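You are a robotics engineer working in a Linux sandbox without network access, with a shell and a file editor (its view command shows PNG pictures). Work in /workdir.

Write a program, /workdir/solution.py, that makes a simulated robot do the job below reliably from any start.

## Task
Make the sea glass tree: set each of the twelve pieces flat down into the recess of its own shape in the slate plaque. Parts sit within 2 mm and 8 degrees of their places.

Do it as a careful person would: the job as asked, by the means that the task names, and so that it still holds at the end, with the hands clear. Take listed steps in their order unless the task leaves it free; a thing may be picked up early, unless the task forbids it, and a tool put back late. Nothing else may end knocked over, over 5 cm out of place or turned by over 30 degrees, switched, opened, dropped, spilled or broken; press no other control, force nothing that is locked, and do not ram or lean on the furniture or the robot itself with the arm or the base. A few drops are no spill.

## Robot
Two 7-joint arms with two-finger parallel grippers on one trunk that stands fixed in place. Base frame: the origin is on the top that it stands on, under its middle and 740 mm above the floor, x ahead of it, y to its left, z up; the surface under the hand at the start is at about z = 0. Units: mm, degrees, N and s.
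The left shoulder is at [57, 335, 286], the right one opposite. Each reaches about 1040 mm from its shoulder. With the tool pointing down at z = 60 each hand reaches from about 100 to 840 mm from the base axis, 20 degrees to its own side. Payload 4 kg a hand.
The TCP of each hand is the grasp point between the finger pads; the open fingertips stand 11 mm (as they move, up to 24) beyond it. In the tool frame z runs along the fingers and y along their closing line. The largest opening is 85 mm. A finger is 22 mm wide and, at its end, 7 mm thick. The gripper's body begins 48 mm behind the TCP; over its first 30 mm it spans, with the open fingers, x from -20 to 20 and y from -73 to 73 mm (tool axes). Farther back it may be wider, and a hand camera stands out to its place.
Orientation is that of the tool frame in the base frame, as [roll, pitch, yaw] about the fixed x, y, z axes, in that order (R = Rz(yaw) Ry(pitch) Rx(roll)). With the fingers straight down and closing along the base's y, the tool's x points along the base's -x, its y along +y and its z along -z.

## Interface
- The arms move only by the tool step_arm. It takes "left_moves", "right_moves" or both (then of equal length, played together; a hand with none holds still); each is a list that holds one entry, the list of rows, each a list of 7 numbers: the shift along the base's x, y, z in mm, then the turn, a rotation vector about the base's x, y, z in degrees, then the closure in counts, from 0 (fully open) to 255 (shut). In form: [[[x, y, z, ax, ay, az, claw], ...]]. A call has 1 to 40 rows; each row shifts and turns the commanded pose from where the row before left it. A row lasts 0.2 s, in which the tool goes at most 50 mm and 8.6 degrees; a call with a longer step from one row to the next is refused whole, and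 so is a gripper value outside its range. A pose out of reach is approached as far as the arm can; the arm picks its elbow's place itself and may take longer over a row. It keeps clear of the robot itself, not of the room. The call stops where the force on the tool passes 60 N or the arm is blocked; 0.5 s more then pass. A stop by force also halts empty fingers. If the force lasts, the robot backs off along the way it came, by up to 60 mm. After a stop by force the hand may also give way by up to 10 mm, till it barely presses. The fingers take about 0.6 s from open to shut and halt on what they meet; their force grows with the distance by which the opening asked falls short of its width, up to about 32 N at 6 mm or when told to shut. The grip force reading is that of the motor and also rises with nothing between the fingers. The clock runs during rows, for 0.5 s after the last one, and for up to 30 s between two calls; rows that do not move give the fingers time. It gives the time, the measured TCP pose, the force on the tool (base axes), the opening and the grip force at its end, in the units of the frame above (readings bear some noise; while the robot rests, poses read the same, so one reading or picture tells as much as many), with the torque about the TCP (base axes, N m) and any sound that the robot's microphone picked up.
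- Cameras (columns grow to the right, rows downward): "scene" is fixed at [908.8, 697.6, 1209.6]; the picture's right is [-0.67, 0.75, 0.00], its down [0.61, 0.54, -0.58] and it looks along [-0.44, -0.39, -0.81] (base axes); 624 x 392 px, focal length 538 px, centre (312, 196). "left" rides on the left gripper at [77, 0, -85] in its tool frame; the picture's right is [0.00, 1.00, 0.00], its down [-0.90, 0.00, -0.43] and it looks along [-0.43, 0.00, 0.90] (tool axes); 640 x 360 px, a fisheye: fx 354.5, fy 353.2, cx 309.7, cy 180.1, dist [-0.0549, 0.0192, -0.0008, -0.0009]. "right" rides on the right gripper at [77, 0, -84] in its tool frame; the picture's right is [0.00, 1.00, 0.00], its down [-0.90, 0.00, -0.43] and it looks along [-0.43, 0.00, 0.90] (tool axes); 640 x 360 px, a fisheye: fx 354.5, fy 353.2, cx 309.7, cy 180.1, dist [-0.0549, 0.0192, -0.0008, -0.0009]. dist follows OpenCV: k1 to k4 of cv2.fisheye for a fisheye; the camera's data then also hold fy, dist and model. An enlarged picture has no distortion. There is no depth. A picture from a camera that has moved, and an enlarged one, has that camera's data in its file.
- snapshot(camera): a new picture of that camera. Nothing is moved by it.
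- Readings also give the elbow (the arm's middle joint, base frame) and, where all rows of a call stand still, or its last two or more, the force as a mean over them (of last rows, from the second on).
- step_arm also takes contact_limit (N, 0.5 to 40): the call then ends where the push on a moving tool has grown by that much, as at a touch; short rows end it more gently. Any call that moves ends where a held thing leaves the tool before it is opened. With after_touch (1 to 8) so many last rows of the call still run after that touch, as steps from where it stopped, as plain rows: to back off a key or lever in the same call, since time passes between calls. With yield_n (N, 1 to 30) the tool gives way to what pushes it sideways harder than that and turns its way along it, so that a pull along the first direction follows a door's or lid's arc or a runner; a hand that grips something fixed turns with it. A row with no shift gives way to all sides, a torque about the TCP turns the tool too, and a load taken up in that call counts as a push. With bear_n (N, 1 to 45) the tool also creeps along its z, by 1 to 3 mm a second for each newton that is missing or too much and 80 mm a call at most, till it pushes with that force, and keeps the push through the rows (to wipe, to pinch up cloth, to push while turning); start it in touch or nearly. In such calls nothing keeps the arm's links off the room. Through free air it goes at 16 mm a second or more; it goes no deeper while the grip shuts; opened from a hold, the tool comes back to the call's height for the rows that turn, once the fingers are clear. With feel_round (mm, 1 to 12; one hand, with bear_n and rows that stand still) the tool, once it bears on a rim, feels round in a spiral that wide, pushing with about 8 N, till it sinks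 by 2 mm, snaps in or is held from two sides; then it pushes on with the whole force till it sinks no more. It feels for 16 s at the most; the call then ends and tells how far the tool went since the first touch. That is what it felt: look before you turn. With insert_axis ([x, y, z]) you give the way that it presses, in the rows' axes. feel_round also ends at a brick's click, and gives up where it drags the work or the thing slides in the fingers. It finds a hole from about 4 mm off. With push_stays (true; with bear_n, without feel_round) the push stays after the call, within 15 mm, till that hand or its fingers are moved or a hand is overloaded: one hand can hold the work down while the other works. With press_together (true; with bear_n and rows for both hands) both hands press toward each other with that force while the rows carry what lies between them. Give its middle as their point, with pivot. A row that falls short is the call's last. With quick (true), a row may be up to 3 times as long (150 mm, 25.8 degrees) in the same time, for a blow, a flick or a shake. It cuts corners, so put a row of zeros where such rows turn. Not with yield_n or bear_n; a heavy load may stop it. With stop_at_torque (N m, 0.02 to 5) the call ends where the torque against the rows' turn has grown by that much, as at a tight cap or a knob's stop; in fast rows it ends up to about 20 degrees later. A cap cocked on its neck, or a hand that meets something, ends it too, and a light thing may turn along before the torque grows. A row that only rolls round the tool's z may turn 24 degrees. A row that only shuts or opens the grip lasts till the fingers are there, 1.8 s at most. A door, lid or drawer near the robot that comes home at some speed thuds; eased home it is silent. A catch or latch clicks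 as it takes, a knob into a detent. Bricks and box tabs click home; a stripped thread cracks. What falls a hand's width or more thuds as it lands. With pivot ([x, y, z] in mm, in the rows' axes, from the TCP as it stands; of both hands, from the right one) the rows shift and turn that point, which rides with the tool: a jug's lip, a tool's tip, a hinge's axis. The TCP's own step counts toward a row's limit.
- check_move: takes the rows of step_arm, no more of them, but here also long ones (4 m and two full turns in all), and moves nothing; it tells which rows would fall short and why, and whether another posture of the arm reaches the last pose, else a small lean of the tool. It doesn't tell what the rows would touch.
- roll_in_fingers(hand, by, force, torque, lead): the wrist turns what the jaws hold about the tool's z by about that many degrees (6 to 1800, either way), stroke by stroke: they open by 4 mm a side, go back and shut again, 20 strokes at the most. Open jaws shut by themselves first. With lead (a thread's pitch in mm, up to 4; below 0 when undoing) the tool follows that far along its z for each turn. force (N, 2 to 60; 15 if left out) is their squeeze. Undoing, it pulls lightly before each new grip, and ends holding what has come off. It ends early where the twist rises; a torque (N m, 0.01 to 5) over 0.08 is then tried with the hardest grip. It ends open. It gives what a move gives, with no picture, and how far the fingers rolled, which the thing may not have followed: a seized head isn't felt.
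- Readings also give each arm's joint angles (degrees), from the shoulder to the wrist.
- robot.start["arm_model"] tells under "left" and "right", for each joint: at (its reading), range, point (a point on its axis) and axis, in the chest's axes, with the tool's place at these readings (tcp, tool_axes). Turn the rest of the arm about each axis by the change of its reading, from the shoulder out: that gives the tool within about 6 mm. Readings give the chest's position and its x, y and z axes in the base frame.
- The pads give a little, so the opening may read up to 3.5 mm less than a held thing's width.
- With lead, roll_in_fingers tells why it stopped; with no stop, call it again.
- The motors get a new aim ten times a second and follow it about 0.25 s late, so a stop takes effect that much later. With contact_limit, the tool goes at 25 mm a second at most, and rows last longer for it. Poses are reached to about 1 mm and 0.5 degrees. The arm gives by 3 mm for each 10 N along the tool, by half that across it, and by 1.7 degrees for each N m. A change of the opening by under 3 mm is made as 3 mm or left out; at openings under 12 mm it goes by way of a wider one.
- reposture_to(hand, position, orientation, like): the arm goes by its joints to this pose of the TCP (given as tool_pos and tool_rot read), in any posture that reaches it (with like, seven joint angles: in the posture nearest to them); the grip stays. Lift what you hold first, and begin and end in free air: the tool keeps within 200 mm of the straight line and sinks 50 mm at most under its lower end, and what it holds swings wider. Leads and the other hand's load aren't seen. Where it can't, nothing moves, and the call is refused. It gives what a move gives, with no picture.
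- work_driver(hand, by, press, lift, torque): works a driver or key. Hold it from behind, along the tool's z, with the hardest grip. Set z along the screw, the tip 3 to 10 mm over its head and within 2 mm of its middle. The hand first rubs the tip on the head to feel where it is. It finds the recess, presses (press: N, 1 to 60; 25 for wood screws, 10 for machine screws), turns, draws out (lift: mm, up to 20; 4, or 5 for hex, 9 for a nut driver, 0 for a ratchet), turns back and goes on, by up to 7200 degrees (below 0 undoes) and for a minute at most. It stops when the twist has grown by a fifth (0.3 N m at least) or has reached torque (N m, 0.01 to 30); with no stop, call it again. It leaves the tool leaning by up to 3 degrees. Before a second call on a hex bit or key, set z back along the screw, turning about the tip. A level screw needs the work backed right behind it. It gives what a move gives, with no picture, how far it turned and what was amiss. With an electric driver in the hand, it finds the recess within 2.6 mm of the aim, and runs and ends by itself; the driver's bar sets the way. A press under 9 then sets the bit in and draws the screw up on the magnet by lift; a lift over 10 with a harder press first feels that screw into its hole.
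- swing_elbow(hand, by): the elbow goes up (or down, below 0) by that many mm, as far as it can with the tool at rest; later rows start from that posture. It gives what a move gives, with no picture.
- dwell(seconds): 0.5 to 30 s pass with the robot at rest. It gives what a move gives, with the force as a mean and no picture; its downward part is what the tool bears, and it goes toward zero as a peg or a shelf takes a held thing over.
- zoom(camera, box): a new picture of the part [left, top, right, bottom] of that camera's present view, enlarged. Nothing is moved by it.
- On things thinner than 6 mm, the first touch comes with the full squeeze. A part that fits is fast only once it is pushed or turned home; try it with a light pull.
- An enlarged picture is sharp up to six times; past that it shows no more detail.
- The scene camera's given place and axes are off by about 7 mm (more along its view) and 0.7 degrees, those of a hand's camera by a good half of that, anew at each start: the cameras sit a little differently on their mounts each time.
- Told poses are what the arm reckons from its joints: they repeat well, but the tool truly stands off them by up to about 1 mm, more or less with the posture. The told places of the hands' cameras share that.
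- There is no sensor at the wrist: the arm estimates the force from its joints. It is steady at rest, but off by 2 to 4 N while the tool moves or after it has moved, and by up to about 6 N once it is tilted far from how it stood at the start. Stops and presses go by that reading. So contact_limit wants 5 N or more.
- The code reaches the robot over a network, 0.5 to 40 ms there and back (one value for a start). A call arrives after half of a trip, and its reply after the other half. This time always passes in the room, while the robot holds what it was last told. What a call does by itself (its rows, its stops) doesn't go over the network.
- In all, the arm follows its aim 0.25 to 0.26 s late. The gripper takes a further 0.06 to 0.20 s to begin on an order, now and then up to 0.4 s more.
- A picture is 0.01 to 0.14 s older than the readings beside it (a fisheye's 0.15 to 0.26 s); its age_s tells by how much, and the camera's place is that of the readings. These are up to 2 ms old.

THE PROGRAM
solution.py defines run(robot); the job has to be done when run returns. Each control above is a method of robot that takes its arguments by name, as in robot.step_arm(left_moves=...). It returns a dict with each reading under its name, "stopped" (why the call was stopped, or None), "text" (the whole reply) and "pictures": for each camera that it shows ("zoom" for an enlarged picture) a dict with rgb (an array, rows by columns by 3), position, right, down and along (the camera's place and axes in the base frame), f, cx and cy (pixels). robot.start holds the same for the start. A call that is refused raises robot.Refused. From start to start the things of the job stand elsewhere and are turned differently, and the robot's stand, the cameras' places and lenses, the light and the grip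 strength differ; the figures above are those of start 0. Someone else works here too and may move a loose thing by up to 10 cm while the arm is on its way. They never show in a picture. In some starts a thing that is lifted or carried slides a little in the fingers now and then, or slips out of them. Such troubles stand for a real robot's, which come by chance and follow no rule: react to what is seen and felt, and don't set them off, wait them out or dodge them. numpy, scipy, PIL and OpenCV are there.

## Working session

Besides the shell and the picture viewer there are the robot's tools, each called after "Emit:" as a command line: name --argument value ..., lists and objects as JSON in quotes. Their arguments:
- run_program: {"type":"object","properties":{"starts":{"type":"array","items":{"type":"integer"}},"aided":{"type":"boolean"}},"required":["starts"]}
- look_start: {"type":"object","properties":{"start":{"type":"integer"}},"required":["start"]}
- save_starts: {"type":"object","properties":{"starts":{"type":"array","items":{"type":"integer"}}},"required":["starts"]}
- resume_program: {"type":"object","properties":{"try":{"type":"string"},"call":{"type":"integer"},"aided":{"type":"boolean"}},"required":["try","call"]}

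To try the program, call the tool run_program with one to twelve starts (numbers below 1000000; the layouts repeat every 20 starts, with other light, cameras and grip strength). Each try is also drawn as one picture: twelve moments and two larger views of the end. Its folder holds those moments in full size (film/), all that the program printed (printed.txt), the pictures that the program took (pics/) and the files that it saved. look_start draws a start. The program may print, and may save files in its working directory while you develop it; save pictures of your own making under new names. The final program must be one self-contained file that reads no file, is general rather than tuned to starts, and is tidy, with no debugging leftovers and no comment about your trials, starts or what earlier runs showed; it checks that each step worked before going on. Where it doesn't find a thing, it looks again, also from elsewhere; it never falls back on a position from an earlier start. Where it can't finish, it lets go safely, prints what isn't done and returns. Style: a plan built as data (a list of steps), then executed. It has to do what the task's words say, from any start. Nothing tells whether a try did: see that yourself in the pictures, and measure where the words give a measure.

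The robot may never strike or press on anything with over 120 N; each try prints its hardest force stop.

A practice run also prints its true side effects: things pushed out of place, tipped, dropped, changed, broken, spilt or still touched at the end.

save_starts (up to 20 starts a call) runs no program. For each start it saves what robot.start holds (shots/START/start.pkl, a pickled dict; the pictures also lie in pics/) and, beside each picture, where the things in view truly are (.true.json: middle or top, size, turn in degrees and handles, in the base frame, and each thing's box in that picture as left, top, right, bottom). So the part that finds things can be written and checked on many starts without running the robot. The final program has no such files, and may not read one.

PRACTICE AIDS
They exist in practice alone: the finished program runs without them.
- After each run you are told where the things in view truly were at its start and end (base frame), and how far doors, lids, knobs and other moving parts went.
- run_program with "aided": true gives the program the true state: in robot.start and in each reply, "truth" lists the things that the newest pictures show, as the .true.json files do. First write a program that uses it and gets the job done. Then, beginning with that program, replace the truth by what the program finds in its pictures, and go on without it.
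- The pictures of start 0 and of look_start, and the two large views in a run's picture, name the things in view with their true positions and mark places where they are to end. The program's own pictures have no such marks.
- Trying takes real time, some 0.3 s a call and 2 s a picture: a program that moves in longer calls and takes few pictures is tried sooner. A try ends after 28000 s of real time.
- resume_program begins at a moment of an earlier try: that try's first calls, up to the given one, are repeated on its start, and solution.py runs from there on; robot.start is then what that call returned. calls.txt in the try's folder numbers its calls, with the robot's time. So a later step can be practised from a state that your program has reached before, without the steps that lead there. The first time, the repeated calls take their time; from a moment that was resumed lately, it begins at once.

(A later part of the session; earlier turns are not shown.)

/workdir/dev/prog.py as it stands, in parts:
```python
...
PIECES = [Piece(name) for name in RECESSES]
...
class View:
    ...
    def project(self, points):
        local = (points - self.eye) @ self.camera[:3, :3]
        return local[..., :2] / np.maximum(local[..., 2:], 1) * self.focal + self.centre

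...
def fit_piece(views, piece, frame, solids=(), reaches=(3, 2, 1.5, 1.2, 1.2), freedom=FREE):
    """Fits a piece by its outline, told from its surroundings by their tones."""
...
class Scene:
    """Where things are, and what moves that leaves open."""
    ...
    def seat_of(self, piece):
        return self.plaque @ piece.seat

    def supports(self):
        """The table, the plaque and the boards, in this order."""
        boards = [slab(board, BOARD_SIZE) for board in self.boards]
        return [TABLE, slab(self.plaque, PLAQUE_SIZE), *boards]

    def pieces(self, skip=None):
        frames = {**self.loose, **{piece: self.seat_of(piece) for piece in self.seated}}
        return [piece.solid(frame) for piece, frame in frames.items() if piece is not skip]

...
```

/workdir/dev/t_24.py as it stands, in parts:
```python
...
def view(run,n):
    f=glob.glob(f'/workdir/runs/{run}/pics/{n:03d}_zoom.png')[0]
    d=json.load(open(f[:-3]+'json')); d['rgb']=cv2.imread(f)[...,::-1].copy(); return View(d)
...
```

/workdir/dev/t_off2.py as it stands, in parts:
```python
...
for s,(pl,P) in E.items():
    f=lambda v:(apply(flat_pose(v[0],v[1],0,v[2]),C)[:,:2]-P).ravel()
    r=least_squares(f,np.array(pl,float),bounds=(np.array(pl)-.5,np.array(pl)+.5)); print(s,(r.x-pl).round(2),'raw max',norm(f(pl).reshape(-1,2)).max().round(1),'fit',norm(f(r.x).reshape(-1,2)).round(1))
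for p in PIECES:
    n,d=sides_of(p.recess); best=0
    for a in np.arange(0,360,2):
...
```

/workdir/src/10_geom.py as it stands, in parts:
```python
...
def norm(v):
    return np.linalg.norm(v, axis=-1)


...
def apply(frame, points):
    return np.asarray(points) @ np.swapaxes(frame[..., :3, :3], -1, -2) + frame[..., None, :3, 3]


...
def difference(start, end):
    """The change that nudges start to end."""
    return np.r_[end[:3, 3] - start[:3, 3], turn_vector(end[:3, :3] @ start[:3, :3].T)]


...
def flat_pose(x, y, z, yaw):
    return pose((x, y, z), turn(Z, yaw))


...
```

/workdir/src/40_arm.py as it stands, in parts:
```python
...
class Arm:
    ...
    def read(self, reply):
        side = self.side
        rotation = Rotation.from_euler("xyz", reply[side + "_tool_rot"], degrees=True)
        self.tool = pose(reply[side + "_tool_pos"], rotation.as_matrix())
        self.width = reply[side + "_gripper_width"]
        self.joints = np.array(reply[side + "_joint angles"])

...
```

```bash
cd /workdir/dev; python - <<'EOF'
import re
s=open('t_off2.py').read()
i=s.index('E={'); j=s.index('C=np')
E='''N=(np.nan,np.nan)
E={212:((335,-15,-90),[(450,-15),(402,-14),(356,13),(358,-44),(314,40),(310,-15),(312,-72),(268,67),(267,12),(266,-43),(268,-99),(222,-14)]),
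213:((374,-49,-85),[(488,-39),(441,-42),(393,-20),(399,-77),(348,5),(350,-51),(357,-107),(300,26),(304,-29),(309,-84),(316,-140),(261,-59)]),
214:((265,65,90),[(150,65),(197,65),(243,38),(242,94),(286,10),(290,65),(288,120),(332,-17),(333,38),(334,92),(330,150),(379,64)]),
215:((332,-82,-96),[(445,-95),(400,-90),(356,-57),(351,-114),(317,-24),(308,-79),(303,-135),(275,7),(268,-48),(261,-102),(258,-159),(219,-69)]),
216:((315,65,90),[(201,66),(247,65),(294,38),(293,94),(336,9),(339,65),(338,121),(381,-17),(382,38),(384,93),(381,150),(429,64)]),
217:((254,-22,94),[(140,-31),(187,-27),(235,-50),(229,5),(279,-76),(278,-20),(273,35),(326,-99),(324,-43),(320,11),(313,68),(367,-15)]),
218:((315,-35,90),[(201,-34),(247,-36),(294,-64),(292,-6),(336,-91),(339,-35),(338,20),(382,-117),(384,-62),(384,-7),(381,50),(429,-36)]),
219:((265,-85,90),[(151,-85),(197,-86),(243,-112),(243,-56),(286,-140),(289,-85),(288,-30),(332,-167),(333,-112),(335,-58),(331,0),(379,-86)]),
222:((253,52,-87),[(367,57),(321,55),(273,80),(277,24),(229,106),(228,51),(234,-5),(183,130),N,(185,21),(191,-36),(139,48)]),
241:((269,-45,90),[(155,-44),(202,-46),(248,-73),(246,-17),(291,-101),(293,-45),(292,10),(336,-128),(338,-72),(338,-18),(336,39),(383,-47)]),
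269:((265,15,90),[(150,15),(197,15),(243,-12),(242,45),(286,-40),(289,15),(287,71),(332,-67),(333,-12),(334,42),(331,99),(378,14)]),
297:((254,-22,94),[(141,-31),(187,-28),(234,-50),(228,5),(279,-76),(277,-20),(272,34),(327,-100),(324,-44),(321,11),(313,68),(367,-14)])}
'''
s=s[:i]+E+s[j:]
s=s.replace("(apply(flat_pose(v[0],v[1],0,v[2]),C)[:,:2]-P).ravel()","np.nan_to_num((apply(flat_pose(v[0],v[1],0,v[2]),C)[:,:2]-P).ravel())")
s=s[:s.index('for p in PIECES:\n')]
open('t_off3.py','w').write(s)
EOF
python t_off3.py; ls /workdir/runs/022_start222 /workdir/runs/022_start222/pics | tail -20; tail -45 /workdir/runs/022_start222/calls.txt | head -50; cat t_24.py | head -30
```

```text
212 [-0.11  0.05  0.09] raw max 1.3 fit [1.2 1.  0.5 0.4 0.9 0.5 1.3 0.4 0.2 0.4 1.3 0.8]
213 [ 0.19 -0.27  0.47] raw max 2.1 fit [0.4 0.9 0.2 0.9 0.8 0.7 0.3 0.3 0.2 1.2 0.5 0.1]
214 [-0.14 -0.06  0.1 ] raw max 1.2 fit [1.  0.6 0.8 0.2 0.8 0.8 0.7 0.7 0.  0.6 0.8 0.4]
215 [ 0.15 -0.12 -0.28] raw max 1.3 fit [0.3 0.9 0.5 0.6 0.4 0.6 0.3 0.5 0.6 0.5 0.9 0.4]
216 [-0.06  0.18 -0.13] raw max 1.1 fit [0.1 0.1 0.6 0.9 0.4 0.4 0.2 0.2 0.9 0.4 0.3 0.4]
217 [-0.14  0.04  0.39] raw max 1.5 fit [0.8 1.  1.1 0.5 0.2 0.2 0.6 0.5 0.8 0.6 0.4 0.8]
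218 [ 0.11 -0.24  0.14] raw max 1.5 fit [1.1 0.2 1.2 0.3 0.4 0.5 0.5 0.3 0.8 0.5 0.2 0.2]
219 [ 0.11 -0.12  0.05] raw max 1.1 fit [0.3 0.4 1.  0.7 0.9 0.5 0.6 0.5 0.2 1.  0.2 0.2]
222 [-0.   -0.2  -0.26] raw max 1.0 fit [0.3 0.5 0.4 0.4 0.5 0.8 1.2 0.5 0.  0.3 0.1 0.7]
241 [ 0.36 -0.5  -0.08] raw max 1.3 fit [1.  0.6 0.1 1.1 0.7 0.8 0.4 0.6 0.9 0.5 0.5 0.3]
269 [-0.31  0.06  0.  ] raw max 1.2 fit [0.9 0.4 0.6 0.6 0.7 0.2 0.6 1.  0.2 0.7 1.  0.4]
297 [-0.22 -0.25  0.5 ] raw max 1.7 fit [0.9 0.9 1.5 0.8 0.3 1.1 1.1 1.5 0.3 0.6 0.4 0.4]
532_zoom.json
532_zoom.png
533_zoom.json
533_zoom.png
534_zoom.json
534_zoom.png
535_zoom.json
535_zoom.png
536_zoom.json
536_zoom.png
537_zoom.json
537_zoom.png
538_zoom.json
538_zoom.png
539_zoom.json
539_zoom.png
540_zoom.json
540_zoom.png
541_zoom.json
541_zoom.png
452 648.2 s step_arm
453 649.8 s step_arm
454 649.8 s zoom
455 650.0 s check_move
456 652.3 s step_arm
457 652.3 s zoom
458 652.4 s zoom
459 652.4 s zoom
460 652.4 s zoom
461 652.4 s zoom
462 652.5 s zoom
463 652.5 s zoom
464 652.5 s zoom
465 652.5 s zoom
466 652.6 s zoom
467 652.6 s zoom
468 652.6 s zoom
469 652.6 s check_move
470 655.8 s step_arm
471 655.8 s zoom
472 655.8 s zoom
473 655.8 s zoom
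474 655.9 s zoom
475 655.9 s zoom
476 655.9 s zoom
477 656.0 s zoom
478 656.0 s zoom
479 656.0 s zoom
480 656.0 s zoom
481 656.1 s zoom
482 656.1 s zoom
483 656.1 s check_move
484 659.0 s step_arm
485 659.0 s zoom
486 659.1 s zoom
487 659.1 s zoom
488 659.1 s zoom
489 659.1 s zoom
490 659.2 s zoom
491 659.2 s zoom
492 659.2 s zoom
493 659.2 s zoom
494 659.3 s zoom
495 659.3 s zoom
496 659.3 s zoom
import json,glob,sys
from prog import *
np.set_printoptions(precision=2,suppress=True,linewidth=200)
def view(run,n):
    f=glob.glob(f'/workdir/runs/{run}/pics/{n:03d}_zoom.png')[0]
    d=json.load(open(f[:-3]+'json')); d['rgb']=cv2.imread(f)[...,::-1].copy(); return View(d)
if __name__=='__main__':
    pl=flat_pose(265,15,0,90)
    for n in (43,47,51,55,61,65,69,74,78,81,86):
        v=view('018_start24',n)
        rough=fit_plaque([v],pl,PIECES,reaches=(10,8,5,3)); fit=fit_plaque([v],rough.frame,PIECES,freedom=FREE)
        f2=fit_plaque([v],fit.frame,PIECES,freedom=FREE)
        print(n,round(rough.error,2),difference(pl,rough.frame),round(fit.error,2),round(fit.seen,2),difference(pl,fit.frame),round(f2.error,2))
```

View /workdir/runs/022_start222/film.png

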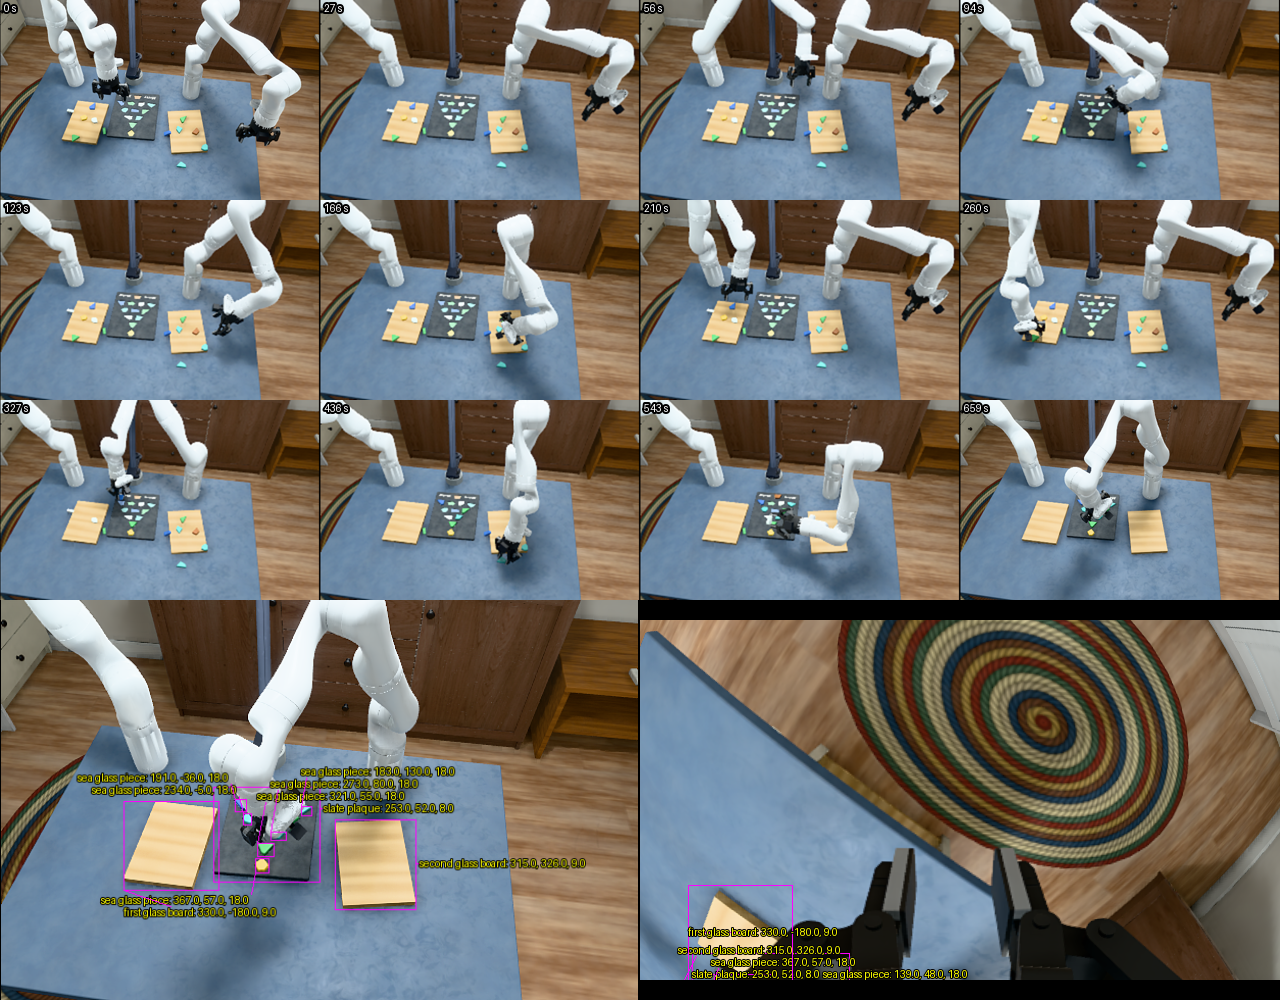

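```bash
cd /workdir/dev; cat > t_222.py <<'EOF'
from t_24 import *
import os
run='022_start222'
ns=sorted(int(os.path.basename(f)[:3]) for f in glob.glob(f'/workdir/runs/{run}/pics/*_zoom.png'))[-36:]
V=[view(run,n) for n in ns]
pl=flat_pose(253,52,0,-87)
sc=Scene(); sc.plaque=pl; sc.seated=set(PIECES)
groups=[V[:12],V[12:24],V[24:]]
res={}
tiles=[]
for p in PIECES:
    seat=sc.seat_of(p)
    vs=[min(g,key=lambda v:norm(v.project(seat[None,:3,3])[0]-v.size/2)) for g in groups]
    fit=fit_piece(vs,p,seat,sc.supports()[1:2]+sc.pieces(p),reaches=(6,4,3,2,1.5,1.2,1.2))
    print(p.name,round(fit.error,2),difference(seat,fit.frame))
    if p.name=='white block':
        tiles=[cv2.resize(v.rgb[...,::-1].clip(0,255).astype(np.uint8),(400,400)) for v in vs]
cv2.imwrite('/workdir/dev/wb222.png',np.hstack(tiles))
EOF
python t_222.py
```

```text
yellow star 0.22 [-0.81  1.1   0.16  3.24 -3.52 -0.18]
green tip 0.13 [-1.7   2.02  1.01  0.37 -0.06 -0.36]
aqua wedge 0.21 [-0.56  2.29  1.01 -0.38  0.49 -0.08]
white wedge 0.15 [-1.74  2.53  0.4   0.07 -1.91 -0.77]
green sail 0.11 [-0.83  2.18  1.39 -0.96 -0.62  0.63]
blue bar 0.14 [-0.55  2.87  1.04 -0.78 -1.23 -1.15]
aqua hexagon 0.23 [-0.34  3.07  1.16 -1.26 -0.45  0.58]
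aqua sail 0.11 [ 0.63  2.    1.24 -0.04 -1.06 -0.43]
white block 0.23 [-0.14  3.1   1.74 -0.23 -3.3   0.78]
green pentagon 0.23 [-0.51  3.59  1.44 -2.01  2.54  0.17]
blue sail 0.13 [-0.78  3.79  0.75  0.36  1.21  0.01]
brown trunk 0.29 [-4.28  2.25 -3.4  -1.48 13.5  -0.58]
```

View /workdir/dev/wb222.png

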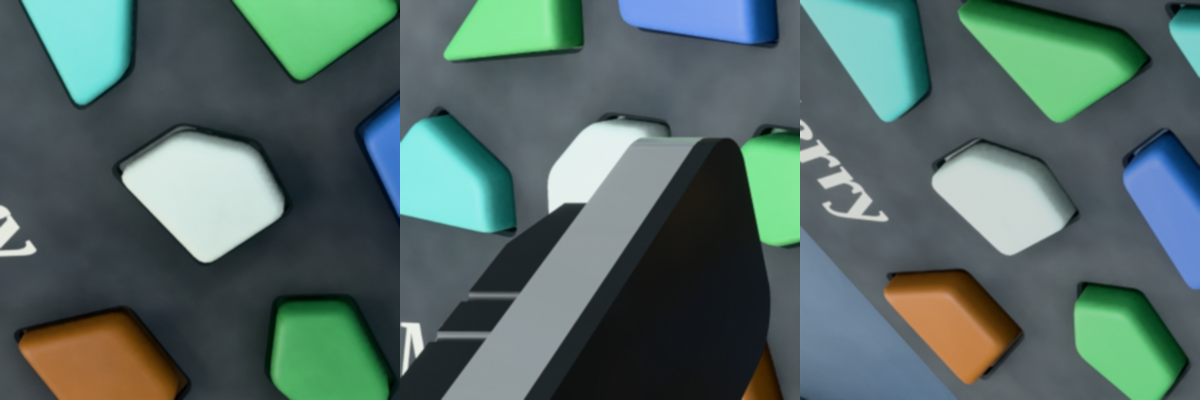

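```bash
cd /workdir; for d in runs/021_start* runs/022_start*; do cmp -s $d/solution.py solution.py || echo DIFF $d; done; cat runs/021_start*/printed.txt runs/022_start*/printed.txt | sed 's/([^)]*)//' | sort | uniq -c | sort -rn; grep -l "slipped" runs/02[12]_start*/printed.txt; grep -nE "open\(|truth|pickle|imwrite|imread|sys\.|import " solution.py; grep -niE "start [0-9]|trial|earlier|debug|TODO" solution.py
```

```text
     24 All twelve pieces sit in their recesses.
      4 pick : the fingers did not close on it as planned
      3 pick : it no longer lies as it did
      2 seat : the plaque is not seen where it was
      2 seat : it has slipped out of the fingers
      2 pick : the left arm finds no way to [  98. -167.   64.]
      2 hand over : it has shifted in the fingers
      1 pick : it has slipped out of the fingers
      1 lay down : it has slipped out of the fingers
runs/021_start201/printed.txt
runs/021_start203/printed.txt
runs/022_start213/printed.txt
5:import contextlib
6:import functools
7:import itertools
8:import warnings
9:from dataclasses import dataclass
11:import cv2
12:import numpy as np
13:from scipy import ndimage
14:from scipy.optimize import least_squares
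15:from scipy.spatial.transform import Rotation
597:def trial_rotations():
608:TRIAL_ROTATIONS = trial_rotations()
624:    rotations = TRIAL_ROTATIONS
1414:    frames = pose(places[:, None], TRIAL_ROTATIONS).reshape(-1, 4, 4)
```

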